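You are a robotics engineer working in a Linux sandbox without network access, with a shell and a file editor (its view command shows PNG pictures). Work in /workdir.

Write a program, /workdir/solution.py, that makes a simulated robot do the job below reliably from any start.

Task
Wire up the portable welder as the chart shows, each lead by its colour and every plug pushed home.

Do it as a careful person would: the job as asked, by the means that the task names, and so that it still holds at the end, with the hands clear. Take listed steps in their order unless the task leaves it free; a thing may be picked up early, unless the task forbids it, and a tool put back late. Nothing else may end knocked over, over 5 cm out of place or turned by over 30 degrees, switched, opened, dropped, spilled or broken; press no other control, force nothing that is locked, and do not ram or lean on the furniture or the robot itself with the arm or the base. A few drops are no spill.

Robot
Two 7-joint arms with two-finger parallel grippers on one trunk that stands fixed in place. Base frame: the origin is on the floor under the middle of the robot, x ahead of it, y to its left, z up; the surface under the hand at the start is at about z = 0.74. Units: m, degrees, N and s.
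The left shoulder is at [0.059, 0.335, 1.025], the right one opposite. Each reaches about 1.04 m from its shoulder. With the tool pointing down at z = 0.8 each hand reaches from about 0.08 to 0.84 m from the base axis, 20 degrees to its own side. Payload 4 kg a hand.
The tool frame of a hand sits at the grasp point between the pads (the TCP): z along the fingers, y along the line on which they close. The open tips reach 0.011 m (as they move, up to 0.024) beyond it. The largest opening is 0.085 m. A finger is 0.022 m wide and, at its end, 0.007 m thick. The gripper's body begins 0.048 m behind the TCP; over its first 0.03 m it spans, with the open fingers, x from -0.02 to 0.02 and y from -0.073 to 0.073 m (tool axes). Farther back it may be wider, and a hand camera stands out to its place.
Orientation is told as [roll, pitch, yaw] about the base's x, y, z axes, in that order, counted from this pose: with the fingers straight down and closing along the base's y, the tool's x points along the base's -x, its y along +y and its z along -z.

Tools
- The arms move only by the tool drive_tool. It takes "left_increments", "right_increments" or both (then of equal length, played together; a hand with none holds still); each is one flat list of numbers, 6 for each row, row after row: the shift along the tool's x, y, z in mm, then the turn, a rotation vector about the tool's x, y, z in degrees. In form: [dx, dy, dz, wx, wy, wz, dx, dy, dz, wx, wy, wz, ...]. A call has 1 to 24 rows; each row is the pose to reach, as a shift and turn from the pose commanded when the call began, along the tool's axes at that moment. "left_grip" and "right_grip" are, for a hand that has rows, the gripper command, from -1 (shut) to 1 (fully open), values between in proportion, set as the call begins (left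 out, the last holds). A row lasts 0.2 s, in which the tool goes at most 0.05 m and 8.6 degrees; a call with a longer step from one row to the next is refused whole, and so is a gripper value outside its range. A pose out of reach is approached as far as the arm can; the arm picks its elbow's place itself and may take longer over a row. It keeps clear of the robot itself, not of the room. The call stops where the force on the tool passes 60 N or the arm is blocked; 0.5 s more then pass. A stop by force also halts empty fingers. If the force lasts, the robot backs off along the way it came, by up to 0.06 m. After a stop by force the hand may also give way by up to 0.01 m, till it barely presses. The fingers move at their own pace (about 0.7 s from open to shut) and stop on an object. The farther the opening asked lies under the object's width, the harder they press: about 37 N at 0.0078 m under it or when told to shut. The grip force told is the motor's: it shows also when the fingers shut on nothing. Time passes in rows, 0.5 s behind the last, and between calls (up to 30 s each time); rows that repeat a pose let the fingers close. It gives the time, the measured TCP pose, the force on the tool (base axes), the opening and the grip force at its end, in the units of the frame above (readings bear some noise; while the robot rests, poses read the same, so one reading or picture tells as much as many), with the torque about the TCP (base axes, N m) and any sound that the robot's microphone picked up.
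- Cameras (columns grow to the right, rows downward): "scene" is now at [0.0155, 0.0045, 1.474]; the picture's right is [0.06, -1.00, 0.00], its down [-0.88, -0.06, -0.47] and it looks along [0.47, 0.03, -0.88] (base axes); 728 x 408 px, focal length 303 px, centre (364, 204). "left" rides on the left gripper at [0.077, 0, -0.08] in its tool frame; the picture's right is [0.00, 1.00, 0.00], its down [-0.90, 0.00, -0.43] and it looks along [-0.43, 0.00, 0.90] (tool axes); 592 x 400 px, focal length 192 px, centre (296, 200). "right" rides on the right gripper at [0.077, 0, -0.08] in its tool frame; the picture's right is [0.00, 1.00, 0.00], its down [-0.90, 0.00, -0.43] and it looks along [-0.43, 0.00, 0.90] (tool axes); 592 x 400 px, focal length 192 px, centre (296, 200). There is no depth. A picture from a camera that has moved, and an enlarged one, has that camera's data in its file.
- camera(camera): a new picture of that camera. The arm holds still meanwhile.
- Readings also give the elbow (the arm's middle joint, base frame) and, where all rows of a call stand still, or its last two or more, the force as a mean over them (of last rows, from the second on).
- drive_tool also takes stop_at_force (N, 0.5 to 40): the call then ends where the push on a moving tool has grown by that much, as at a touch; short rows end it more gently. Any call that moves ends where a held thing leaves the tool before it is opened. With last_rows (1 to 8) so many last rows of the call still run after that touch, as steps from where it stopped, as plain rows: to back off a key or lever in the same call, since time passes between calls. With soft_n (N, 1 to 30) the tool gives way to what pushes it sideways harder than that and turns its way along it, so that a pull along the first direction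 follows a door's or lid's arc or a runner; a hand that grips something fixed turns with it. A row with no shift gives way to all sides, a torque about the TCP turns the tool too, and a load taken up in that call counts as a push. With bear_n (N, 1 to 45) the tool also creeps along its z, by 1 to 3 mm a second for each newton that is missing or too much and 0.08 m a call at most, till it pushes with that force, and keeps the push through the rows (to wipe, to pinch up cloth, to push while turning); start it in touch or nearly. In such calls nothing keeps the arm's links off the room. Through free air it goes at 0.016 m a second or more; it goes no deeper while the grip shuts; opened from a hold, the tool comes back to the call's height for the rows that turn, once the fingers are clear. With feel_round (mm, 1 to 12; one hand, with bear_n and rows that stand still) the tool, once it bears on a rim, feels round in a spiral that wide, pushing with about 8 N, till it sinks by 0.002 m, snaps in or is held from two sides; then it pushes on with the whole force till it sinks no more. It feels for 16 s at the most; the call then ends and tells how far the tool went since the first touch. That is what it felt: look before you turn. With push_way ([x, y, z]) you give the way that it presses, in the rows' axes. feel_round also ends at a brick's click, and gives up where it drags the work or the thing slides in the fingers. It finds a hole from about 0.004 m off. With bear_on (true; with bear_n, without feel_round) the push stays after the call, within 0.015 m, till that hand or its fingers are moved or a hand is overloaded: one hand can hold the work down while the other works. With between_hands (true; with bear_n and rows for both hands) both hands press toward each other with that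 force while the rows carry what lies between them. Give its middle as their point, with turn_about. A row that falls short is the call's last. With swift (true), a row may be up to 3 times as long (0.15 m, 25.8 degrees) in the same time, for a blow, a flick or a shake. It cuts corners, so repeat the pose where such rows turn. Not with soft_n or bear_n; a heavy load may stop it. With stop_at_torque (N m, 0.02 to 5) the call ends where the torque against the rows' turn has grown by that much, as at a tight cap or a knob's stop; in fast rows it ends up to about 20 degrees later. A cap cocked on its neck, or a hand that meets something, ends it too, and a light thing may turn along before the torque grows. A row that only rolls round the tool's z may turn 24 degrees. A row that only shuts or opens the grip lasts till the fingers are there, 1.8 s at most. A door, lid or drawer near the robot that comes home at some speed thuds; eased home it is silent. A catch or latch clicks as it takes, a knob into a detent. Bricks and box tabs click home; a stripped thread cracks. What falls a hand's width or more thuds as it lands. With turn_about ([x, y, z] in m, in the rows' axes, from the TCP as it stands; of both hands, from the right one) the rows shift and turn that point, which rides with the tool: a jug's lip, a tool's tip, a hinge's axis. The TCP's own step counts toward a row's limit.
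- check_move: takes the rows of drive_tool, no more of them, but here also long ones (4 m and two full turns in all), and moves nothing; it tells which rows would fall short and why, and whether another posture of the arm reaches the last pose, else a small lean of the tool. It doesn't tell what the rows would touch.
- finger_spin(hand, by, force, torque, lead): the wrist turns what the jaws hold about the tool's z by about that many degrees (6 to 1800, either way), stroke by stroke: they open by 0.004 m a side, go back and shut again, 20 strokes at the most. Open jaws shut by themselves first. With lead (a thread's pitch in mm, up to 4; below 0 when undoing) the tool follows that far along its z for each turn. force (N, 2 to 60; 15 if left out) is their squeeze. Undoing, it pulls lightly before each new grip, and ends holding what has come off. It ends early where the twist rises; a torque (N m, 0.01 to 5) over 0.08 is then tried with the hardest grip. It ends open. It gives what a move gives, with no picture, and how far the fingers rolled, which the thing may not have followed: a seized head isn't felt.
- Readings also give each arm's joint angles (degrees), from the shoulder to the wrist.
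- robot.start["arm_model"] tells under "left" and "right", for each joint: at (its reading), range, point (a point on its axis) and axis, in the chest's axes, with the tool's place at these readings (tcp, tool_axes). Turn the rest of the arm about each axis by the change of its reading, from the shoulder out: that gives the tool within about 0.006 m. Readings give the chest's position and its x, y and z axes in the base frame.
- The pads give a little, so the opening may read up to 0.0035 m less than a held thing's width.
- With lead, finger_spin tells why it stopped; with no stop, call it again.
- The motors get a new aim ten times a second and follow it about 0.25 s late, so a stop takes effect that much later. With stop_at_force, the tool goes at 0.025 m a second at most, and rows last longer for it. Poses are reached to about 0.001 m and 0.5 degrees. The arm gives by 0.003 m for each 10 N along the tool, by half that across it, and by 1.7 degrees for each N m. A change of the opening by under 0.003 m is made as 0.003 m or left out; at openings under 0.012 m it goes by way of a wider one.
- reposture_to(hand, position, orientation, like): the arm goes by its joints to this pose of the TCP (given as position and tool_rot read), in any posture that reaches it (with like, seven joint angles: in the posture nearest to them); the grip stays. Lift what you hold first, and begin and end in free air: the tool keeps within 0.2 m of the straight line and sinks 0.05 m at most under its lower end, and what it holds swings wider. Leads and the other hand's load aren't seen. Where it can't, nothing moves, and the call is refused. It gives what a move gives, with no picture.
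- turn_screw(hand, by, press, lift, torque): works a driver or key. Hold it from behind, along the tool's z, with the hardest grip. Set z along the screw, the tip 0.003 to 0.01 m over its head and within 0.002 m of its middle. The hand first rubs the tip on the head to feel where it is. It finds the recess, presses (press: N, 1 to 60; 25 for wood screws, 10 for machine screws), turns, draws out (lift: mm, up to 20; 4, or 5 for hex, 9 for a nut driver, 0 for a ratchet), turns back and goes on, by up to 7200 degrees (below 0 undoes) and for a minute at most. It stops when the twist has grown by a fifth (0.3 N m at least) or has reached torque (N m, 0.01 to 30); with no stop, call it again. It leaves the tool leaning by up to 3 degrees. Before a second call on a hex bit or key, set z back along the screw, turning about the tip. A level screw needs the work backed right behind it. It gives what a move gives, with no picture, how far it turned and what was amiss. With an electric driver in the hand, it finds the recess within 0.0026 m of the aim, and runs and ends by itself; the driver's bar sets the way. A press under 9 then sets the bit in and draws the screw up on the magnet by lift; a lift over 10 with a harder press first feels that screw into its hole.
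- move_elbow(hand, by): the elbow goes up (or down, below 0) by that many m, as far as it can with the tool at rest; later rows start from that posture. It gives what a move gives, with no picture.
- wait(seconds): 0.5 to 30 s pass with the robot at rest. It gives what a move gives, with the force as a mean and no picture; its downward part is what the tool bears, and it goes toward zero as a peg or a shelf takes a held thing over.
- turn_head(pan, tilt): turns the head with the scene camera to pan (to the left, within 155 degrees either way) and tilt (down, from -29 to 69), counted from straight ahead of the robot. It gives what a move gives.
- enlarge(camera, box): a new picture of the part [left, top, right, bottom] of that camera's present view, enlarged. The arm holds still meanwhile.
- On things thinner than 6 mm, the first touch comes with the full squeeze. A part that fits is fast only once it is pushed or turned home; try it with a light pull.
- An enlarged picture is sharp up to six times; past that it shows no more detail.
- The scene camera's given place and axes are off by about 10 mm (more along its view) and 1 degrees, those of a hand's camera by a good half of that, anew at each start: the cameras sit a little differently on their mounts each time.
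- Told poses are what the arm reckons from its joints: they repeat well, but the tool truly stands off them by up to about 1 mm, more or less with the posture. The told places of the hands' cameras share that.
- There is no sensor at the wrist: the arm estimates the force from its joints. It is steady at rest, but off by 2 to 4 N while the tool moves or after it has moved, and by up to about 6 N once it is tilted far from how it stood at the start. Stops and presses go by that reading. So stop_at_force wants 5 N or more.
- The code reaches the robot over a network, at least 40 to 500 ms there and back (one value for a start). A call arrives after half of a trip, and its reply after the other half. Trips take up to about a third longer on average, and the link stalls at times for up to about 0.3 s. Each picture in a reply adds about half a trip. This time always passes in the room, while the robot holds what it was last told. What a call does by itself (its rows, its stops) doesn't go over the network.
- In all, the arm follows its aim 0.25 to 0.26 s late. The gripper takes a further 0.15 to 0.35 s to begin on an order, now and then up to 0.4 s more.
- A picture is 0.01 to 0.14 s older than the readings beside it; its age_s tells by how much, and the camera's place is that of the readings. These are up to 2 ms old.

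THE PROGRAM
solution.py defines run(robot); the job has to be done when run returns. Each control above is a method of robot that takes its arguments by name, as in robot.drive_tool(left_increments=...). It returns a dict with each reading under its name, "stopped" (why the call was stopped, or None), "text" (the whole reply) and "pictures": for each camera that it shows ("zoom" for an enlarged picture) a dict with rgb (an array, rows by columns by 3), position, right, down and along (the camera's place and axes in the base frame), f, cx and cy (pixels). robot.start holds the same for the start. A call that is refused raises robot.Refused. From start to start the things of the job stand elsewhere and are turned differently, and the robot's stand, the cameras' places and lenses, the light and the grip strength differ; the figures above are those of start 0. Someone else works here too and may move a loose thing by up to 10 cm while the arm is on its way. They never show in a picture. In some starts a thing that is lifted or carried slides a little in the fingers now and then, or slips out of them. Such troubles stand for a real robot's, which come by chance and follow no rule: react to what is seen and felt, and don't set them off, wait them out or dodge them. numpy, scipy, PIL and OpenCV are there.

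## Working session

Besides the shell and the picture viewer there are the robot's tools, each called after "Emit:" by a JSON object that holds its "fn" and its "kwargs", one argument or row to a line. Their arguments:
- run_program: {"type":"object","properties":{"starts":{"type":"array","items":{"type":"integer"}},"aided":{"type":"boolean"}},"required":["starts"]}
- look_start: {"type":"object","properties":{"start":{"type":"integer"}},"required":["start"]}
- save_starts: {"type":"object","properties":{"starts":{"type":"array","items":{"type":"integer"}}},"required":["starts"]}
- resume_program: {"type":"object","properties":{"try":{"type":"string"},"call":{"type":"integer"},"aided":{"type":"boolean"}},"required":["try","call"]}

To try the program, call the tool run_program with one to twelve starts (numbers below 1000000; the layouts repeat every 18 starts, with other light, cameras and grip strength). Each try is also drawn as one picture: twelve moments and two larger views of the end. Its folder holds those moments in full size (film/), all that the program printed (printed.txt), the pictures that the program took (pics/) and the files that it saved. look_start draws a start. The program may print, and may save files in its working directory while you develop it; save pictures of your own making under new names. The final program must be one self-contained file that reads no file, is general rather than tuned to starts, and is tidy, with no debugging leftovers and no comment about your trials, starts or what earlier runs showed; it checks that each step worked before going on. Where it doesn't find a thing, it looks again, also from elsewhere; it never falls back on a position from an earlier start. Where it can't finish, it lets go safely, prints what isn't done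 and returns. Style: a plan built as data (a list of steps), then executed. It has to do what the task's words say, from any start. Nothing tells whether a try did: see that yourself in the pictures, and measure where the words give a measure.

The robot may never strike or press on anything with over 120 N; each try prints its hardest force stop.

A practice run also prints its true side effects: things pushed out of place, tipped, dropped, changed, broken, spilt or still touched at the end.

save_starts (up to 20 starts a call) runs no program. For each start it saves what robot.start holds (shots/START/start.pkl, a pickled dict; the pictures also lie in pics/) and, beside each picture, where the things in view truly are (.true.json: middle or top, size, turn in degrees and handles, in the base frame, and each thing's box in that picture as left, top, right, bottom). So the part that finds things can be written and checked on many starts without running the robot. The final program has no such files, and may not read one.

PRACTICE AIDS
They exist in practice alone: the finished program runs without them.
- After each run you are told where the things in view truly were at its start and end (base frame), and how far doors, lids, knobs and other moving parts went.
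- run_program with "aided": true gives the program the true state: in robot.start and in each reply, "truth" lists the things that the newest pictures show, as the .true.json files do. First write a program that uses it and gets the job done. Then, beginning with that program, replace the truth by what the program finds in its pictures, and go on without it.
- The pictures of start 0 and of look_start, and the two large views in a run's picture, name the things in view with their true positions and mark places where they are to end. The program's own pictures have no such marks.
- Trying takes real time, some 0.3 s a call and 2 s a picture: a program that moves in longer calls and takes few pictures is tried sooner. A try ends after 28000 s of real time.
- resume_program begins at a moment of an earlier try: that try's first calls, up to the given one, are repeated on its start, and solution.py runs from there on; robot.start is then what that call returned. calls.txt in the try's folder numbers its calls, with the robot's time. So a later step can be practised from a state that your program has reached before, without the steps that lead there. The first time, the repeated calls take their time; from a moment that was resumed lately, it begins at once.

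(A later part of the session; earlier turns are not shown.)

```bash
cd /workdir/dev; cat p5.py
```

```text
# ---------------------------------------------------------------- the job

class Job:
    """The steps of the plan. Each raises Trouble if it can't confirm its result."""

    def __init__(self, robot):
        self.rig = Rig(robot)
        self.arms = list(self.rig.arms.values())
        self.bench, self.chart, self.views = None, None, []

    # -- getting ready

    def park(self, arm):
        """Put the open hand aside, where its camera looks along the row of devices."""
        pose = (np.array([0.36, 0.50 * arm.side, 1.08]), tool_axes(90 * arm.side, -10))
        if self.bench:
            self.withdraw(arm)
            if arm.pose[0][2] < self.bench.table + CLEAR - 0.1:
                raise Trouble(f"the {arm.name} hand can't rise from the bench")
        if not (arm.is_at(pose) or arm.reposture(pose, PARKED)):
            arm.move((np.array([0.38, 0.15 * arm.side, 1.10]), turn(upright(arm.pose[1][:, 2])) @ arm.pose[1]))
            if not arm.reposture(pose, PARKED):
                arm.go(pose)
        if arm.reading("gripper_width") < 0.08:
            arm.move(opening=0.085)

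    def clear_the_view(self):
        for arm in self.arms:
            position, axes = arm.pose
            arm.move((np.array([0.38, arm.side * max(0.3, arm.side * position[1]), 1.10]), axes))
        for arm in self.arms:
            self.park(arm)
        self.rig.turn_head(pan=0, tilt=57)

    def find_welder(self):
        for x, y in product((0.48, 0.68, 0.3), (0, 0.25, -0.25)):
            guess = np.array([x, y, ROUGH_TABLE + SOCKET_HEIGHT["welder"]])
            row = socket_row(find_sockets(self.rig.look("scene", guess, 900), guess, 0.2, 0.3))
            if row is not None:
                return row
        raise Trouble("the welder's sockets are not to be seen")

    def measure_bench(self):
        """Look at the sockets with all cameras, and fit the cameras' mounts and the sockets' places together."""
        row = self.find_welder()
        middle = row.mean(0)
        views = [self.rig.look("scene", middle + [0, y, -0.03], 900) for y in (0.15, -0.15)]
        for arm in self.arms:
            views.append(self.rig.look(arm.name, middle + [0, 0.1 * arm.side, -0.03], 450))
            for offset, azimuth, tilt in CALIBRATION_POSES:
                pose = (middle + offset, tool_axes(azimuth * arm.side, tilt))
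                if arm.can_go(pose):
                    arm.go(pose)
                    views.append(self.rig.look(arm.name, middle, 260))
            arm.move((middle + [-0.13, 0.1 * arm.side, 0.25], tool_axes(0)))
            self.park(arm)
        rows = [(view, socket_row(find_sockets(view, middle, 0.06, 0.10))) for view in views]
        sightings = [(view, i, view.project(seen[i])) for view, seen in rows if seen is not None for i in range(4)]
        if any(sum(view.camera == hand for view, _, _ in sightings) < 12 for hand in HANDS):
            raise Trouble("a hand's camera did not see the welder's sockets")
        row, _ = adjust(self.rig.mounts, row, sightings)
        table = row[:, 2].mean() - SOCKET_HEIGHT["welder"]
        devices = name_devices(device_sockets(views, row, table), table)
        if len(devices) < len(PIN_L):
            raise Trouble(f"no socket found on the {', '.join(set(PIN_L) - set(devices))}")
        sightings += [(view, 4 + k, pixel) for k, (_, group) in enumerate(devices.values()) for view, pixel in group]
        places, misses = adjust(self.rig.mounts, np.r_[row, [place for place, _ in devices.values()]], sightings)
        if np.median(misses) > 0.0015:
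            raise Trouble("the pictures of the sockets do not agree")
        sockets = dict(zip([("welder", i) for i in range(4)] + [(device, 0) for device in devices], places))
        yaws = {"welder": row_yaw(places[:4])}
        yaws.update({device: device_yaw(views, device, sockets[device, 0], yaws["welder"]) for device in devices})
        self.bench = Bench(np.median([p[2] - SOCKET_HEIGHT[name] for (name, _), p in sockets.items()]), sockets, yaws)
        note("bench", table=self.bench.table, miss=1000 * np.median(misses), sockets=places[[0, 3, 4, 5, 6, 7], :2].ravel())

    def read_chart(self):
        behind = self.bench.middle("welder") + 0.27 * level(self.bench.yaws["welder"]) + 0.09 * UP
        for aside, focal in ((0, 800), (0, 600), (0.12, 800), (-0.12, 800)):
            self.chart = read_chart(self.rig.look("scene", behind + [0, aside, 0], focal))
            if self.chart:
                note("chart", chart=self.chart)
                return
        raise Trouble("the chart can't be read")

    def survey(self, closer=None):
        """Look over the bench from the head, from both parked hands and, with closer, from that arm's hand nearby."""
        bench = self.bench
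        for arm in self.arms:
            self.park(arm)
        middle = bench.middle("welder") + [-0.08, 0, -0.05]
        views = [self.rig.look("scene", middle, 640)]
        views += [self.rig.look(arm.name, middle + [0, 0.1 * arm.side, 0], 420) for arm in self.arms]
        if closer:
            for aside in (0.15, -0.05):
                closer.move((middle + [-0.12, aside * closer.side, 0.27], tool_axes(20 * closer.side, 35)))
                views.append(self.rig.look(closer.name, middle + [0, aside * closer.side, 0], 260))
            self.park(closer)
        for device in BLOCKS:
            before = bench.middle(device), bench.yaws[device]  #dev
            find_again(views, bench, device)
            if np.any(before[0] != bench.middle(device)): note("moved " + device, by=1000 * (bench.middle(device) - before[0]), yaw=np.degrees(bench.yaws[device] - before[1]))  #dev
        for socket in [socket for socket in bench.filled if has_come_out(views, bench, socket)]:
            note("out", socket=socket)
            del bench.filled[socket]
        for socket in bench.filled:
            if stands_proud(views, bench, socket):
                note("stands proud", socket=socket)
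                bench.doubtful.add(socket)
        bench.loose = []
        for colour in HUE:
            self.find_lead(views, colour)
        self.views = views

    def find_lead(self, views, colour):
        """Note where the lead's cord and its loose plugs lie. A plug found standing in its socket is left there."""
        bench = self.bench
        plugs = [bench.seated(socket, colour) for socket, owner in bench.filled.items() if owner == colour]
        found = find_plugs(views, colour, bench.table, plugs) if len(plugs) < 2 else []
        bench.cords[colour] = [trace_cord(views, plug, bench.table) for plug in plugs + found]
        for plug in found:
            sockets = [socket for socket in self.sockets_of(colour) if stands_in(plug, bench.sockets[socket])]
            if sockets:
                note("adopted", socket=sockets[0])
                bench.filled[sockets[0]] = colour
                bench.doubtful.add(sockets[0])
            else:
                bench.loose.append(plug)

    def lead_order(self):
        """The leads' colours: one that lies on another comes before it, else the one that will have less slack.

        Slack falls in loops over the welder, where it would get under the plugs that follow.
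        """
        cords, order = self.bench.cords, []
        rest = sorted(HUE, key=lambda colour: -np.linalg.norm(np.subtract(*map(self.bench.sockets.get, self.sockets_of(colour)))))
        while rest:
            order.append(min(rest, key=lambda lower: sum(lies_on(self.views[0], cords, upper, lower) for upper in rest if upper != lower)))
            rest.remove(order[-1])
        note("order", order=order)
        return order

    # -- one lead

    def sockets_of(self, colour):
        number, device = self.chart[colour]
        return [("welder", number), (device, 0)]

    def connect(self, colour):
        """Put both plugs of the lead into their sockets, looking over the bench after each move."""
        closer = None
        for attempt in range(ATTEMPTS + 1):
            if closer or not self.views:
                self.survey(closer)
            sockets = [socket for socket in self.sockets_of(colour) if socket not in self.bench.filled]
            if not sockets:
                return
            if attempt < ATTEMPTS:
                closer = None
                try:
                    self.follow(self.choose_route(colour, sockets, attempt))
                except Trouble as trouble:
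                    print(f"{colour} lead: {trouble}")
                    closer = self.arms[attempt % 2] if self.views else None
        raise Trouble(f"the {colour} lead is not connected after {ATTEMPTS} attempts")

    def choose_route(self, colour, sockets, attempt):
        """Pick a plug, a grasp and an arm, and bring that arm to the start of a route that it can follow.

        A plug stuck close to a device is pulled into the open while the lead's other end is still free.
        """
        plugs = [plug for plug in self.bench.loose if plug.colour == colour]
        note("plugs " + colour, **{f"p{i}": np.r_[p.centre, p.way, self.bench.device_room(p.centre)] for i, p in enumerate(plugs)})
        if not plugs:
            raise Trouble("no loose plug is to be seen")
        routes = plugging_routes(self.arms, self.bench, plugs, sockets, PIN_L[self.chart[colour][1]])
        easy = [route for route in routes if route.grasp.cost < 3 + attempt / 2]
        stuck = [plug for plug in plugs if len(plugs) == 2 and attempt < 3 and self.bench.device_room(plug.centre) < 0.06
                 and not any(route.grasp.plug is plug for route in easy)]
        route = (self.enter(fetching_routes(self.arms, self.bench, stuck)) or self.enter(easy)
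                 or self.enter(routes + fetching_routes(self.arms, self.bench, plugs)))
        if not route:
            raise Trouble("no way found to take a plug")
        return route

    def enter(self, routes):
        """The cheapest of the routes that its arm, once at the entry, can follow; None if many have failed."""
        tried = []
        for route in sorted(routes, key=lambda route: route.cost):
            arm = route.arm
            if len(tried) < 16 and sum(arm is a and np.abs(route.posture - q).max() < rad(10) for a, q in tried) < 3:
                tried.append((arm, route.posture))
                for other in self.arms:
                    if other is not arm:
                        self.park(other)
                if arm.reposture(route.entry, route.posture) and arm.can_go(*route.picking, *route.carrying):
                    note("route", arm=arm.name, socket=route.socket, style=np.array(route.grasp.style), s=route.grasp.length, at=route.grasp.piece.centre, gcost=route.grasp.cost, cost=route.cost, tried=len(tried))
                    return route
        return None

    def follow(self, route):
        views, self.views = self.views, []
        try:
            route.arm.go(backed_off(route.grasp.pose, 0.06), opening=route.grasp.opening)
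            if route.socket:
                self.plug_in(route.arm, self.look_closely(route.arm, route.grasp, views), route.socket)
            else:
                self.fetch(route.arm, route.grasp, route.carrying)
        except Trouble:
            self.bench.failures.append(route.grasp.piece.centre)
            raise
        finally:
            self.withdraw(route.arm)

    def fetch(self, arm, grasp, poses):
        """Pull a plug that can't be taken well, by its body or its cord, to a better place."""
        close = self.rig.look(arm.name, grasp.piece.centre, 400)
        note("pinch", show=(close, grasp.piece), goal=poses[-1][0])
        if close.coloured(grasp.piece.centre + 0.003 * np.vstack([np.eye(3), -np.eye(3)]), grasp.plug.colour).max() < 0.5:
            raise Trouble("it is not where it was seen")
        self.shut_on(arm, grasp)
        self.bench.pinches.append((grasp.plug.colour, grasp.length > 0))
        if arm.move(*poses[:-1], step=0.012, swing=6, stop_at_force=TUG):
            note("fetch tug")
            poses = [grasp.pose]
        arm.move(poses[-1], step=0.004, stop_at_force=8)
        note("fetched", width=1000 * arm.reading("gripper_width"), F=arm.reading("ft_force"))
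        arm.move(opening=0.03)
        arm.move(backed_off(arm.pose, 0.04), step=0.015)

    def plug_in(self, arm, grasp, socket):
        pin = PIN_L[self.chart[grasp.plug.colour][1]]
        held = self.take(arm, grasp)
        try:
            arm.go(raised(arm.pose, LIFT), lifted_pose(self.bench, grasp, socket), step=0.02, stop_at_force=TUG)
            note("lifted", z=arm.pose[0][2], F=arm.reading("ft_force"))
            for attempt in range(4):
                held = self.carry(arm, held, socket, pin)
                if self.find_socket(arm, held, socket, pin) and self.push_in(arm, held, socket, pin, attempt):
                    return
            raise Trouble("the pin does not find the hole")
        except Trouble:
            self.put_back(arm, grasp)
            raise

    def look_closely(self, arm, grasp, views):
        """The grasp, set by a look at the plug from the hand that hovers over it."""
        close = self.rig.look(arm.name, grasp.plug.centre, 700)
        plug, shares = fit_plug([close] + views, grasp.plug, spread=(np.eye(3) / 0.003, np.eye(3) / 0.15))
        ahead, reverse = resemblance(close, plug.colour, np.tile(plug.centre, (2, 1)), np.array([plug.way, -plug.way]))
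        note("close", moved=1000 * (plug.centre - grasp.plug.centre), way=plug.way, shares=shares, ahead=ahead, reverse=reverse, show=(close, plug))
        if shares[0] < 0.5 or ahead < max(0.5, reverse):
            raise Trouble("the plug is not where it was seen")
        self.bench.loose = [plug if other is grasp.plug else other for other in self.bench.loose]
        grasps = [g for g in grasps_for(self.bench, plug) if g.pose[1][:, 2] @ grasp.pose[1][:, 2] > 0.9]
        if not grasps:
            raise Trouble("the fingers have no room round the plug")
        return min(grasps, key=lambda g: g.cost - 0.3 * (g.style == grasp.style))

    def shut_on(self, arm, grasp):
        """Go down to the grasp, feeling for the table, and shut the fingers. Gives the tool's pose."""
        arm.go(backed_off(grasp.pose, 0.03), opening=grasp.opening)
        free = arm.reading("ft_force")
        stopped = arm.move(raised(grasp.pose, -0.002 * grasp.to_table), step=0.004, stop_at_force=8)
        push, short = arm.reading("ft_force") - free, arm.pose[0] - grasp.pose[0]
        note("touch", short=1000 * short, F=push, stopped=bool(stopped))
        if short[2] > 0.0025:
            raise Trouble("the fingers met something on their way down")
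        if stopped or push[2] > 2:
            arm.shift(UP * (0.0007 + 0.0003 * max(push[2], 0)))
        pose = arm.pose
        if arm.move(opening=0.0):
            arm.move(opening=grasp.opening)
            raise Trouble("the fingers met something as they shut")
        note("grip", style=grasp.style, width=1000 * arm.reading("gripper_width"), force=arm.reading("grasp_force"))
< truncated lines 277-283 >
...   arm.move(opening=grasp.opening)
            raise Trouble("the fingers did not shut cleanly on the plug")
        self.bench.loose = [plug for plug in self.bench.loose if plug.colour != held.colour]
        return Plug(held.colour, held.centre * [1, 0, 1], unit(held.way * [1, 0, 1]))

    def look_in_hand(self, arm, held, pin):
        """Where the plug now sits between the pads."""
        if not arm.holds_plug:
            raise Trouble("the plug has left the fingers")
        view = self.rig.look(arm.name, held.carried_to(arm.pose).at(pin / 2 - 0.005), 820)
        pose = arm.pose_in(view)
        new, support = max((fit_held(view, pose, held, pin, trust) for trust in (0.5, 0.15)), key=lambda fit: fit[1])
        note("held", at=1000 * new.centre, by=1000 * (new.centre - held.centre), slant=np.degrees(np.arctan2(-new.way[0], new.way[2])), wy=new.way[1], support=support, show=(view, new.carried_to(pose)))
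        if support < 0.33:
            raise Trouble("the plug can't be made out in the fingers")
        return new

    def carry(self, arm, held, socket, pin):
        """Bring the lifted plug, pin down, to a lookout beside the socket. Gives its pose in the fingers."""
        held = self.look_in_hand(arm, held, pin)
        options = carry_options(self.bench, arm.pose, held, socket, pin)
        strains = strain(arm, self.bench, np.tile(arm.joints, (len(options), 1)), [o[1] for o in options]) if options else []
        for _, poses in sorted(((min(more, 9) + cost, poses) for more, (cost, poses) in zip(strains, options)), key=lambda o: o[0]):
            if arm.can_go(*poses[1:]):
                arm.go(*poses[1:-3], step=0.025, stop_at_force=TUG)
                note("carried", q=np.degrees(arm.joints), F=arm.reading("ft_force"))
                return self.look_in_hand(arm, held, pin)
        raise Trouble("the arm can't bring the plug to its socket")

    def find_socket(self, arm, held, socket, pin):
        """Sight the socket from the lookout, and again between the fingers from above it: the two lines cross in it.

        Gives False if its device turns out to stand somewhere else.
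        """
        known = self.bench.sockets[socket]
        view = self.rig.look(arm.name, known, 900)
        found = ring_centre(view, known)
        note("socket", off=None if found is None else 1000 * (found - known), show=(view, None))
        if found is not None and np.linalg.norm(found - known) < 0.004:
            self.bench.sockets[socket] = found
        else:
            views = [self.rig.look(camera, known, 700 if camera == "scene" else 330) for camera in self.rig.mounts]
            if find_again(views + [view], self.bench, socket[0]):
                note("moved " + socket[0], by=1000 * (self.bench.sockets[socket] - known))
                return False
        arm.go(*closing_poses(held, arm.pose, self.over_socket(arm, held, socket, pin + 0.018)), step=0.015)
        above = self.rig.look(arm.name, self.bench.sockets[socket], 900)
        pixel = view.project(self.bench.sockets[socket])
        for height in known[2] + np.array([0, 0.002, -0.002, 0.004, -0.004]):
            hole = ring_centre(above, view.at_height(pixel, height), (HOLE,))
            if hole is not None:
                place, miss = nearest_point([view.ray(pixel), above.ray(above.project(hole))])
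                note("hole", off=1000 * (place - known), miss=1000 * miss, show=(above, None))
                height = np.clip(place[2], known[2] - 0.0015, known[2] + 0.0015) if miss < 0.0006 else known[2]
                self.bench.sockets[socket] = above.at_height(above.project(hole), height)
                break
        else:  #dev
            note("nohole", show=(above, None))
        return True

    def over_socket(self, arm, held, socket, height):
        """The pose in which the plug stands upright with its body that high over the socket."""
        axes = turn(upright(arm.pose[1] @ held.way)) @ arm.pose[1]
        return holding(held, self.bench.sockets[socket] + UP * (BODY_L / 2 + height), axes)

    def line_up(self, arm, held, socket, pin):
        """Bring the pin's tip just over the hole. Gives the plug's pose in the fingers."""
        for _ in range(3):
            held = self.look_in_hand(arm, held, pin)
            before = held.carried_to(arm.pose)
            arm.go(self.over_socket(arm, held, socket, pin + 0.004), step=0.006)
            if np.linalg.norm((before.at(BODY_L / 2 + pin) - self.bench.sockets[socket])[:2]) < 0.004 and before.way[2] < -0.997:
                break
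        return held

    def press(self, arm, tip, force, **options):
        """Bear straight down, yielding about the pin's tip (in the tool frame)."""
        before = arm.pose  #dev
        arm.move(push_way=(-UP @ arm.pose[1]).tolist(), turn_about=tip.tolist(), bear_n=force, **options)
        note("press", n=force, heard=self.rig.heard.split(), went=1000 * (arm.pose[0] - before[0]), F=arm.reading("ft_force"), st=(self.rig.state["stopped"] or "")[28:70])

    def press_firmly(self, arm, tip, force):
        """Press, and ease off again so that the hand is left where it has got to. Gives how far it sprang back."""
        light = 2 + float(np.clip(arm.reading("ft_force")[2], 0, 6))
        self.press(arm, tip, force, soft_n=3, rest=12)
        lowest = arm.pose[0][2]
        self.press(arm, tip, light, soft_n=3, rest=6)
        return arm.pose[0][2] - lowest

    def press_straight(self, arm, socket, force, held=None):
        """Push down step by step until the plug snaps in or the force is reached, and ease off again.

        The arm gives under the load and so creeps outward, which would tip the plug: each step makes up for that.
        With held, the first steps also bring that plug's middle exactly over the socket.
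        """
        place, free, given = self.bench.sockets[socket], arm.reading("ft_force"), [0.0]
        inward = -CREEP * unit((unit(place - arm.shoulder) + arm.pose[1][:, 2]) * [1, 1, 0])
        for step in range(20):
            push, height = arm.reading("ft_force") - free, arm.pose[0][2]
            if self.rig.snapped or push[2] > force:
                break
            if held and step < 2:
                aside = 0.6 * (place - held.carried_to(arm.pose).centre)
            else:
                aside = given[-1] * inward + 0.0002 * unit(push * [1, 1, 0]) * max(np.linalg.norm(push[:2]) - 3, 0)
            arm.shift(np.r_[aside[:2], -PUSH_STEP])
            given.append(PUSH_STEP - height + arm.pose[0][2])
            note("step", z=1000 * (arm.pose[0][2] - height), F=arm.reading("ft_force") - free)
        note("straight", steps=step, given=1000 * sum(given), F=push, heard=self.rig.heard.split())
        arm.shift(0.8 * sum(given) * (UP - inward))

    def push_in(self, arm, held, socket, pin, attempt):
        """Push the plug home and let it go. Gives False, with the plug lifted clear, if it has to be tried again.

        A short pin goes in best by a straight push; feeling round for the hole may tip it.
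        """
        held, long = self.line_up(arm, held, socket, pin), pin > BODY_L
        tip, self.rig.heard = held.at(BODY_L / 2 + pin), ""
        if long or attempt % 2:
            self.press(arm, tip, PUSH, feel_round=4)
        at_once = self.rig.snapped or not long
        if long and not self.rig.snapped:
            self.press_firmly(arm, tip, PUSH)
        elif not self.rig.snapped:
            self.press_straight(arm, socket, PUSH, None if attempt % 2 else held)
        if not self.rig.snapped:
            with suppress(Trouble):
                held = self.look_in_hand(arm, held, pin)
            plug = held.carried_to(arm.pose)
            depth = self.bench.sockets[socket][2] - plug.at(BODY_L / 2 + pin)[2]
            note("no snap", depth=1000 * depth, lean=np.degrees(np.arccos(-plug.way[2])))
            if depth < 0.003 or (not long and (attempt < 2 or plug.way[2] > -np.cos(rad(4)))):
                if arm.shift(0.045 * UP, step=0.01, stop_at_force=2 * TUG):
                    raise Trouble("the plug is stuck part way in")
                return False
        self.bench.filled[socket] = held.colour
        self.bench.unheard.add(socket)
        axes = arm.pose[1]
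        self.press_shoulder(arm, socket, [-PAD_HALF, 0, PAD_END] - 0.005 * unit(axes[:, 2] * [1, 1, 0]) @ axes, PUSH + 8)
        if not at_once:
            self.bench.doubtful.add(socket)
        arm.move(backed_off(arm.pose, 0.04), step=0.015)
        return True

    def press_shoulder(self, arm, socket, spot, force):
        """Shut the pads on the boot, at that spot of the tool frame, and push on the back of the plug's body.

        The plug is home if it has snapped and does not spring back.
        """
        bench, place, sprang = self.bench, self.bench.sockets[socket], np.inf
        pin = PIN_L[self.chart[bench.filled[socket]][1]]
        arm.move(opening=0.024)
        for proud in (0.005, 0.011, 0.018, 0.026):
            axes = arm.pose[1]
            arm.settle((place + UP * (BODY_L + proud) - axes @ spot, axes), step=0.01)
            arm.move(opening=0.0)
            note("boot", proud=1000 * proud, width=1000 * arm.reading("gripper_width"))
            if arm.reading("gripper_width") < 0.0095:
                if pin < BODY_L and socket in bench.unheard and not self.rig.snapped:
                    self.press_straight(arm, socket, force)
                sprang = self.press_firmly(arm, (place - UP * pin - arm.pose[0]) @ arm.pose[1], force)
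                note("seated", top=1000 * ((arm.pose[0] + arm.pose[1] @ spot)[2] - place[2] - BODY_L), sprang=1000 * sprang, width=1000 * arm.reading("gripper_width"))
            arm.move(opening=0.024)
            if np.isfinite(sprang):
                break
        if self.rig.snapped:
            bench.unheard.discard(socket)
        (bench.doubtful.add if socket in bench.unheard or sprang > 0.0015 else bench.doubtful.discard)(socket)

    # -- making sure

    def make_fast(self, socket):
        """If the plug may not be home, sweep away any cord caught under it and press it down from above."""
        swept = np.zeros(len(BEARINGS))
        for attempt in range(4):
            if not self.views:
                self.survey()
            if socket not in self.bench.filled or socket not in self.bench.doubtful:
                return
            if attempt < 3:
                route = self.enter(sweeping_routes(self.arms, self.bench, socket, 10 * (swept - self.look_for_cord(socket))))
                if not route:
                    break
                way = route.carrying[0][0] - route.grasp.pose[0]
                swept += 0.5 * np.maximum(np.cos(BEARINGS - np.arctan2(way[1], way[0])), 0)
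                self.sweep_and_press(route, PUSH + 8 + 5 * attempt)
        raise Trouble(f"the plug in the {socket[0]}'s socket does not stay down")

    def look_for_cord(self, socket):
        """For each of the BEARINGS, how clearly close pictures show a cord under that side of the plug."""
        place = self.bench.sockets[socket]
        views, self.views = [self.rig.look(camera, place, 2000) for camera in self.rig.mounts], []
        arm = self.rig.arms["left" if place[1] > 0 else "right"]
        for pose in ((place + [-0.10, 0.05 * arm.side, 0.24], tool_axes(0)), (place + [-0.03, 0.0, 0.22], tool_axes(0))):
            if arm.can_go(pose):
                arm.move(pose)
                views.append(self.rig.look(arm.name, place, 1100))
        scores = caught_cord(views, place)
        note("cord", best=np.degrees(BEARINGS[scores.argmax()]), scores=scores.round(1), show=(views[-1], None))
        return scores

    def sweep_and_press(self, route, force):
        arm, start, self.rig.heard = route.arm, route.grasp.pose, ""
        try:
            arm.go(raised(start, 0.08), opening=route.grasp.opening)
            arm.move(start, step=0.005, stop_at_force=14)
            note("down", short=1000 * (arm.pose[0] - start[0]), F=arm.reading("ft_force"))
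            arm.move(route.carrying[0], step=0.003, stop_at_force=14)
            note("swept", short=1000 * (arm.pose[0] - route.carrying[0][0]), F=arm.reading("ft_force"), peek=arm)
            arm.shift(0.02 * UP, step=0.01)
            self.press_shoulder(arm, route.socket, np.array([0, 0, PAD_END]), force)
        finally:
            self.withdraw(arm)

    # -- letting go

    def put_back(self, arm, grasp):
        """Lay a plug that is still in the fingers down where it was taken."""
        if arm.holds_plug:
            arm.shift(UP * np.clip(self.bench.table + 0.16 - arm.pose[0][2], 0, 0.06))
            arm.move(raised(grasp.pose, LIFT), step=0.025)
            arm.move(raised(grasp.pose, 0.03))
            arm.move(raised(grasp.pose, 0.001), step=0.004, stop_at_force=8)
        arm.move(opening=0.03)

    def withdraw(self, arm):
        """Take the empty hand up, out from among the cords; first back, where the trunk leaves room for that."""
        for back, tipped in product((0.02, 0.0), (0.5, 1.0, 0.0)):
            position, axes = backed_off(arm.pose, back)
            poses = (position, axes), (np.r_[position[:2], self.bench.table + CLEAR], turn(tipped * upright(axes[:, 2])) @ axes)
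            if arm.pose[0][2] < self.bench.table + CLEAR - 0.04 and (arm.can_go(*poses) or not back):
                arm.move(*poses, step=0.025)

    def left_undone(self):
        if not self.chart:
            return ["no lead is connected"]
        return [f"the {colour} plug {'may not be home' if socket in self.bench.filled else 'is not'} in the {socket[0]}'s socket"
                for colour in self.chart for socket in self.sockets_of(colour)
                if socket not in self.bench.filled or socket in self.bench.doubtful]


# ---------------------------------------------------------------- the plan

PREPARATION = [("clear_the_view",), ("measure_bench",), ("read_chart",), ("survey",)]


def wiring_plan(job):
    order = job.lead_order()
    return [("connect", colour) for colour in order] + [("make_fast", socket) for colour in order for socket in job.sockets_of(colour)]


def perform(job, step, tries=1):
    """Carry out one step: the name of a method of the job, and its arguments. Tells whether it worked."""
    for _ in range(tries):
        try:
            getattr(job, step[0])(*step[1:])
            return True
        except Trouble as trouble:
            print(f"{step[0]}: {trouble}")
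    return False


def run(robot):
    job = Job(robot)
    if all(perform(job, step, tries=3) for step in PREPARATION):
        plan = wiring_plan(job)
        for _ in range(2):
            if job.left_undone():
                for step in plan:
                    perform(job, step)
    for arm in job.arms:
        perform(job, ("park", arm))
    print("Not done: " + "; ".join(job.left_undone()) if job.left_undone() else "Done: all plugs are home.")
```

```bash
cd /workdir/dev; cat p4.py
```

```text
# ---------------------------------------------------------------- planning

def hand_balls(opening):
    """Balls that cover the hand in its tool frame: their middles and radii. The first 12 are the fingers."""
    w = opening / 2
    fours = [(0.007, w + 0.0035, 0.020, 0.004), (0.005, w + 0.0065, 0.009, 0.007), (0.005, w + 0.008, -0.004, 0.008),
             (0.008, w + 0.018, -0.022, 0.012), (0.005, w + 0.028, -0.043, 0.015), (0.004, 0.048, -0.066, 0.016)]
    balls = [(a * x, b * y, z, r) for x, y, z, r in fours for a in (-1, 1) for b in (-1, 1)]
    balls += [(x, b * y, z, r) for b in (-1, 1)
              for x, y, z, r in ((-0.04, 0.012, -0.102, 0.016), (-0.04, 0.012, -0.125, 0.016), (0.055, 0.025, -0.16, 0.025))]
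    balls += [(0.075, 0, -0.095, 0.024), (0, 0, -0.09, 0.04)] + [(0, 0, z, 0.047) for z in (-0.13, -0.18, -0.23, -0.28)]
    return np.array(balls)[:, :3], np.array(balls)[:, 3]


def hand_room(bench, poses, opening, but=None):
    """The least gap, over the poses, between the hand and the things on the bench."""
    middles, radii = hand_balls(opening)
    points = np.array([position + middles @ axes.T for position, axes in poses])
    return min((bench.room(points, but) - radii).min(), (points[:, 12:, 2] - radii[12:]).min() - bench.table)


def backed_off(pose, by):
    return pose[0] - by * pose[1][:, 2], pose[1]


def raised(pose, by):
    return pose[0] + by * UP, pose[1]


@dataclass
class Grasp:
    """How the open hand stands round a piece of a lead before it shuts.

    The piece is the plug or its cord, a length away from it, as it will lie between the shut pads.
    With a sense of -1 the piece's way points back along the lead.
    """
    plug: Plug
    piece: Plug
    style: tuple
    pose: tuple
    opening: float
    to_table: bool
    cost: float
    length: float = 0.0
    sense: int = 1


def grip_axes(way, slant, roll):
    """The tool's axes with the fingers at that angle to way, rolled round it from above; and the side they come to."""
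    first, second = across(way)
    inward, slant = np.cos(rad(roll)) * second + np.sin(rad(roll)) * first, rad(slant)
    x, z = np.cos(slant) * inward - np.sin(slant) * way, np.sin(slant) * inward + np.cos(slant) * way
    return np.stack([x, np.cross(z, x), z], 1), inward


def make_grasp(bench, plug, style, piece=None, length=0.0, sense=1):
    """The grasp of that style on the plug or, just to pull it elsewhere, on a piece of the lead; None if it has no room.

    A style is the angle from the fingers to the piece's way, the roll round that way, the opening and the skew.
    """
    slant, roll, opening, skew = style
    (piece, ahead), radius = (piece, 0.013) if piece else (plug, 0.007), CORD_R if length else BODY_R
    turned = Plug(plug.colour, piece.centre, turn(UP * rad(skew)) @ piece.way * sense)
    axes, inward = grip_axes(turned.way, slant, roll)
    tips = np.array([(a * PAD_HALF, b * (opening / 2 + 0.007), PAD_END) for a in (-1, 1) for b in (-1, 1)]) @ axes.T
    position = turned.at(ahead - tips[0] @ turned.way) + inward * (0.010 - tips[2] @ inward)
    sunk = bench.table + 0.0008 - (position + tips)[:, 2].min()
    lift = max(sunk, 0) / max(-inward[2], 0.05)
    if axes[2, 2] > -0.25 or abs(axes[2, 1]) > 0.8 or lift > 0.010 - 0.44 * radius:
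        return None
    pose = (position - inward * lift, axes)
    room = hand_room(bench, [backed_off(pose, by) for by in (0, 0.015, 0.03, 0.06)], opening, None if length else plug)
    if room < 0.002:
        return None
    swept = max(-hand_room(bench, [pose], 2 * radius, None if length else plug), 0)
    own = finely(bench.cords.get(plug.colour, []))
    cords = np.r_[bench.other_cords(plug.colour), own[np.linalg.norm(np.cross(own - piece.centre, piece.way), axis=1) > 0.008]]
    cords = np.abs((cords - pose[0]) @ axes - [0, 0, PAD_END - 0.02])
    caught = np.clip((np.array([PAD_HALF + 0.004, opening / 2 + 0.010, 0.024]) - cords).min(1) / 0.004, 0, 1)
    cost = (abs(slant - 78) / 25 + np.degrees(abs(np.arcsin(axes[2, 1]))) / 30 + abs(0.03 - opening) * 60 + abs(skew) / 80
            + min(max(lift - 0.004, 0) * 500, 1.5) + max(0.01 - room, 0) * 150 + 3 * caught.max(initial=0)
            + 400 * swept + 2 * sum(np.linalg.norm(piece.centre - place) < 0.008 for place in bench.failures))
    return Grasp(plug, turned, style, pose, opening, sunk > 0, cost, length, sense)


def best_grasps(grasps):
    return sorted((grasp for grasp in grasps if grasp), key=lambda grasp: grasp.cost)


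def grasps_for(bench, plug):
    """The grasps in which the plug can be seen well and pushed home."""
    return best_grasps(make_grasp(bench, plug, style) for style in product((78, 70), ROLLS, (0.03, 0.022), (0,)))


def pinches_for(bench, plug, cord):
    """The grasps, on the plug or on its cord, that will do to pull it elsewhere.

    A hand that comes in low and askew needs less room beside a device; its pads then turn the piece to them.
    """
    pieces = [(0.0, plug)] + [(k * CORD_STEP, Plug(plug.colour, cord[k], unit(cord[k - 1] - cord[k + 1])))
                              for k in range(5, min(len(cord) - 1, 36), 2)]
    other_end = finely(points[:25] for points in bench.cords[plug.colour] if points is not cord)
    (middle, yaw), grasps = bench.row(), []
    for (length, piece), sense in product(pieces, (1, -1)):
        styles = list(product((90, 70, 50), ROLLS, (0.03,) if length else (0.03, 0.022), (0,)))
        styles += [(slant, 0, (0.018 if length else 0.028) + 0.012 * abs(np.tan(rad(skew))), skew)
                   for skew in (25, -25, 40, -40, 52, -52) for slant in (60, 45)]
        for grasp in best_grasps(make_grasp(bench, plug, style, piece, length, sense) for style in styles)[:1 if length else 3]:
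            crossed = length > 0 and np.linalg.norm(other_end - piece.centre, axis=1).min(initial=1) < 0.018
            grasp.cost += (0.5 * bool(length) + 30 * length + 40 * max((piece.centre - middle) @ level(yaw), 0)
                           + 2.5 * crossed + bench.pinches.count((plug.colour, length > 0)))
            grasps.append(grasp)
    return best_grasps(grasps)


def upright(way):
    """The least turn that points way straight down."""
    return unit(np.cross(way, -UP)) * np.arccos(np.clip(-way[2], -1, 1))


def holding(held, centre, axes):
    """The tool's pose with these axes that has the held plug's middle at centre."""
    return centre - axes @ held.centre, axes


def lifted_pose(bench, grasp, socket):
    """Where the hand goes with the plug that it has taken: straight up, or high over the lead's other end.

    The latter lifts the cord off any plugs that it may lie behind, round which it would come taut.
    """
    plug = grasp.plug
    ends = [bench.sockets[other] for other, colour in bench.filled.items() if colour == plug.colour]
    posts = [bench.sockets[other] for other, colour in bench.filled.items() if colour != plug.colour]
    for end, post in product(ends, posts):
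        if (post - end) @ (bench.sockets[socket] - end) < 0 and (plug.centre - post)[:2] @ unit((post - end)[:2]) > -0.03:
            out = unit(unit((plug.centre - end) * [1, 1, 0]) - level(bench.row()[1]))
            return holding(plug.seen_from(grasp.pose), end + 0.32 * UP + 0.15 * out, grasp.pose[1])
    return raised(grasp.pose, LIFT)


def closing_poses(held, start, end):
    """From the lookout to a pose over the socket: the plug comes in from the front and rights itself on the way."""
    axes = start[1] @ turn(Rot.from_matrix(start[1].T @ end[1]).as_rotvec() / 2)
    centre = held.carried_to(end).centre - 0.03 * unit(end[1][:, 2] * [1, 1, 0])
    centre[2] = (centre[2] + held.carried_to(start).centre[2]) / 2
    return [holding(held, centre, axes), end]


def carry_poses(bench, start, held, socket, pin, style):
    """The way from start to a lookout before the socket, and three more poses from there until the plug is home.

    A style is the azimuth in which the fingers point at the end, the whole turns added, how late the hand
    pitches and the extra height. At the lookout the hand is still tipped down, which keeps the wrist off the trunk.
    """
    heading, turns, late, extra = style
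    place, stood = bench.sockets[socket], turn(upright(start[1] @ held.way)) @ start[1]
    yaw = (heading - np.arctan2(stood[1, 2], stood[0, 2]) + np.pi) % (2 * np.pi) - np.pi
    yaw -= turns * 2 * np.pi * np.sign(yaw)
    pitch = Rot.from_matrix(turn(rad(30) * level(heading - yaw + np.pi / 2)) @ stood @ start[1].T).as_rotvec()
    begin, over = held.carried_to(start).centre, place + UP * (BODY_L / 2 + pin + 0.025)
    lookout = over - 0.06 * level(heading) + 0.05 * np.sign(begin[1] - place[1]) * level(heading + np.pi / 2)
    lookout[2] = max(lookout[2], bench.table + 0.10) + extra / 2
    poses = [holding(held, begin + t * (lookout - begin) + UP * extra * np.sin(np.pi * t),
                     turn(UP * yaw * t) @ turn(pitch * t ** late) @ start[1]) for t in np.linspace(0, 1, 15)[1:]]
    over, home = (holding(held, centre, turn(UP * yaw) @ stood) for centre in (over, place + UP * BODY_L / 2))
    return poses + closing_poses(held, poses[-1], over) + [home]


def carry_options(bench, start, held, socket, pin):
    """The ways to the socket on which the hand and the plug meet nothing: a list of (cost, poses)."""
    options = []
    for offset, whole, late in product((0, 12, -12, 24, -24, 38, -38, 55, -55, 70, -70), (0, 1), (1, 4)):
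        for extra in (0.0, 0.04, 0.09):
            poses = carry_poses(bench, start, held, socket, pin, (bench.yaws[socket[0]] + rad(offset), whole, late, extra))
            room = hand_room(bench, [backed_off(poses[-1], by) for by in (0, 0.02, 0.05)], 0.024)
            if room < 0.001:
                break
            tips = np.array([held.carried_to(pose).at(BODY_L / 2 + pin) for pose in poses[:-1]])
            if min(hand_room(bench, poses[2:-1], 0.014), bench.room(tips).min()) > 0.012:
                options.append((abs(offset) / 60 + 1.5 * whole + 8 * extra + max(0.004 - room, 0) * 200, [start] + poses))
                break
    return options


def laying_points(centres, ways, length):
    """Where a cord is held, that far from a plug: with the plug hanging over its place, and with it laid there."""
    return (centres - ways * min(length, 0.03) + UP * (0.035 + 0.85 * length),
            centres - ways * min(length, 0.03 + 0.3 * length) + UP * 0.7 * max(length - 0.06, 0))


def laying_poses(bench, grasp, centre, way):
    """Lift what is gripped till the plug hangs over its new place, and lay that down."""
    held = grasp.piece.seen_from(grasp.pose)
    slope = rad(np.clip(600 * (grasp.length - 0.04), 0, 50))
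    axes, _ = grip_axes((np.cos(slope) * way - np.sin(slope) * UP) * grasp.sense, grasp.style[0], 0)
    over, end = laying_points(centre, way, grasp.length)
    drawn = grasp.piece.centre - 0.025 * grasp.pose[1][:, 2]
    lifted = drawn + 0.2 * (over - drawn)
    lifted[2] = max(drawn[2], over[2])
    spin = Rot.from_matrix(axes @ grasp.pose[1].T).as_rotvec()
    poses = [holding(held, drawn, grasp.pose[1])]
    poses += [holding(held, lifted + t * (over - lifted), turn(spin * t) @ grasp.pose[1]) for t in np.linspace(0, 1, 6)]
    last = holding(held, end, axes)
    last = raised(last, max(bench.table + 0.003 - PAD_END * axes[2, 2] + PAD_HALF * abs(axes[2, 0]) - last[0][2], 0))
    return poses + [raised(last, 0.01), last]


def laying_options(bench, grasp):
    """The ways to bring the plug, by that grasp, to a free place before the devices: a list of (cost, poses)."""
    plug, length, (middle, yaw) = grasp.plug, grasp.length, bench.row()
    out, aside, azimuth = np.array(list(product(np.arange(0.10, 0.181, 0.016), np.arange(-0.24, 0.25, 0.02), rad(np.arange(0, 360, 30))))).T
    centres = middle + UP * BODY_R - np.outer(out, level(yaw)) + np.outer(aside, level(yaw + np.pi / 2))
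    ways = np.array([level(yaw + angle) for angle in azimuth])
    spots = centres[:, None] + np.array([-0.02, 0, 0.02])[:, None] * ways[:, None]
    others = [other.at(np.arange(-0.06, 0.045, 0.01)) for other in bench.loose if other is not plug]
    gap = cdist(spots.reshape(-1, 3), np.concatenate([bench.other_cords(plug.colour)] + others)).min(1, initial=1).reshape(-1, 3).min(1)
    cramped = np.maximum(0.08 + 0.15 * length - bench.device_room(spots).min(1), 0)
    swing = np.arccos(np.clip(ways @ grasp.piece.way * grasp.sense, -1, 1))
    travel = np.linalg.norm(centres - plug.centre, axis=1)
    idle = (travel < 0.025) & (ways @ plug.way > 0.8)
    costs = (25 * np.maximum(0.045 - gap, 0) + 150 * np.maximum(0.03 - gap, 0) + 70 * cramped
             + 1.5 * np.maximum(np.cos(azimuth), 0) + 10 * travel + 0.6 * swing + 3 * idle)
    holds = np.array(laying_points(centres, ways, length))
    costs[(middle - holds[1]) @ level(yaw) > 0.19] = np.inf
    for socket in (socket for socket, colour in bench.filled.items() if colour == plug.colour):
        spans = holds - bench.sockets[socket] - UP * (BODY_L + BOOT_L)
        taut = np.linalg.norm(spans, axis=-1).max(0) > 0.8 * (CORD_L - length) - 0.02
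        costs += np.where(taut, np.inf, (1 - (unit(spans[1] * [1, 1, 0]) * ways).sum(1)) * min(0.3 + 7 * length, 1))
    options = []
    for k in np.argsort(costs)[:60]:
        if np.isfinite(costs[k]) and len(options) < 8:
            poses = laying_poses(bench, grasp, centres[k], ways[k])
            if min(hand_room(bench, poses, 0.014, plug), hand_room(bench, poses[-1:], 0.03, plug)) > 0.002:
                options.append((costs[k], poses))
    return options


def strain(arm, bench, postures, routes):
    """Follow routes of equal length, each from its own posture. Gives a cost for each, infinite where one fails."""
    positions, axes = (np.array([[pose[k] for pose in route] for route in routes]) for k in (0, 1))
    q, cost, other = postures, np.zeros(len(routes)), arm.shoulder[:2] * [1, -1]
    for step in range(positions.shape[1]):
        last, (q, miss, joints) = q, arm.chain.solve(q, positions[:, step], axes[:, step], rounds=4)
        limbs = np.concatenate([np.linspace(joints[:, a], joints[:, b], 4, axis=1) for a, b in ((2, 3), (3, 5), (5, 6))], 1)
        gaps = [np.linalg.norm(limbs[..., :2], axis=-1) - 0.08, bench.room(limbs) - 0.06, limbs[..., 2] - bench.table - 0.06,
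                np.linalg.norm(limbs[..., :2] - other, axis=-1) - 0.12]
        gap, margin = np.min(gaps, axis=(0, 2)), arm.chain.margin(q)
        here = (np.maximum(18 - margin, 0) / 8 + np.maximum(0.05 - gap, 0) * 30
                + np.maximum(np.degrees(np.abs(q - last)).max(1) - 45, 0) / 20 + np.maximum(1.15 - joints[:, 3, 2], 0) * 5)
        cost = np.maximum(cost, np.where((miss > 0.003) | (margin < 3) | (gap < 0), np.inf, here))
    return cost


def entry_pose(arm, bench, grasp):
    """High over the plug, or as near to that as the arm easily reaches: there it may change its posture."""
    position, axes = backed_off(grasp.pose, 0.06)
    position = np.array([min(position[0], bench.middle("welder")[0] - 0.05), position[1], bench.table + 0.32])
    away = (position - arm.shoulder) * [1, 1, 0]
    position -= unit(away) * max(np.linalg.norm(away) - 0.56, 0)
    return position, turn(upright(axes[:, 2])) @ axes


def postures_at(arm, pose):
    """A few elbow-up postures in which the arm reaches the pose."""
    bearing = arm.side * np.degrees(np.arctan2(*(pose[0] - arm.shoulder)[1::-1]))
    seeds = rad([[-bearing - swivel / 2, 25, swivel, 90, 0, 70, roll]
                 for swivel in (-110, -75, -40, 0, 40, 75, 110) for roll in (-120, 0, 120)])
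    q, miss, _ = arm.chain.solve(seeds, *pose)
    kept = []
    for posture in q[(miss < 0.001) & (arm.chain.margin(q) > 5)]:
        if all(np.abs(posture - other).max() > rad(15) for other in kept):
            kept.append(posture)
    return kept


@dataclass
class Route:
    """One arm's whole way with one plug, from the entry pose on: to a socket or, with none, to a better place."""
    cost: float
    arm: object
    posture: np.ndarray
    entry: tuple
    grasp: Grasp
    socket: tuple
    picking: list
    carrying: list


def routes_for(arms, bench, grasp, socket, options, cost=0.0):
    routes, lifting = [], between(grasp.pose, options[0][1][0], 0.12, 90)[:-1] if options else []
    for arm in arms:
        entry = entry_pose(arm, bench, grasp)
        picking = between(entry, backed_off(grasp.pose, 0.06), 0.15, 90) + [grasp.pose] + lifting
        tried = [Route(cost + grasp.cost + more, arm, posture, entry, grasp, socket, picking, poses)
                 for posture in postures_at(arm, entry) for more, poses in options]
        if tried:
            strains = strain(arm, bench, np.array([r.posture for r in tried]), [picking + r.carrying for r in tried])
            for route, more in zip(tried, strains):
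                route.cost += more
            routes += [route for route in tried if np.isfinite(route.cost)]
    return routes


def plugging_routes(arms, bench, plugs, sockets, pin):
    """The routes that take one of the plugs to one of the sockets. A plug close to a device had better go first."""
    routes = []
    for plug in plugs:
        cramped = sum(max(0.08 - bench.device_room(other.centre), 0) for other in plugs if other is not plug)
        for grasp, socket in product(grasps_for(bench, plug)[:2], sockets):
            options = carry_options(bench, lifted_pose(bench, grasp, socket), plug.seen_from(grasp.pose), socket, pin)
            distance = np.linalg.norm(bench.sockets[socket] - plug.centre)
            routes += routes_for(arms, bench, grasp, socket, options, 8 * distance + 120 * cramped)
    return routes


def fetching_routes(arms, bench, plugs):
    routes = []
    for plug in plugs:
        cord = min(bench.cords[plug.colour], key=lambda points: np.linalg.norm(points[0] - plug.centre))
        choices = (routes_for(arms, bench, grasp, None, laying_options(bench, grasp)) for grasp in pinches_for(bench, plug, cord)[:16])
        routes += sum(islice(filter(None, choices), 5), [])
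    return routes


def sweeping_routes(arms, bench, socket, costs):
    """The routes on which the fingers come down astride a standing plug and slide past it toward one of the BEARINGS."""
    plug, routes = bench.seated(socket, bench.filled[socket]), []
    for k, turned in product(np.argsort(costs), (0, 180)):
        axes, middle = tool_axes(np.degrees(BEARINGS[k]) + turned), bench.sockets[socket] + UP * PAD_END
        start, end = ((middle + (edge - PAD_HALF) * level(BEARINGS[k]), axes) for edge in (-0.009, 0.015))
        poses = [end, raised(end, 0.02), (middle + UP * BODY_L, axes)]
        if len(routes) < 40 and hand_room(bench, [raised(pose, 0.005) for pose in [start] + poses], 0.02) > 0:
            routes += routes_for(arms, bench, Grasp(plug, plug, (), start, 0.02, True, costs[k]), socket, [(0.0, poses)])
    return routes
```

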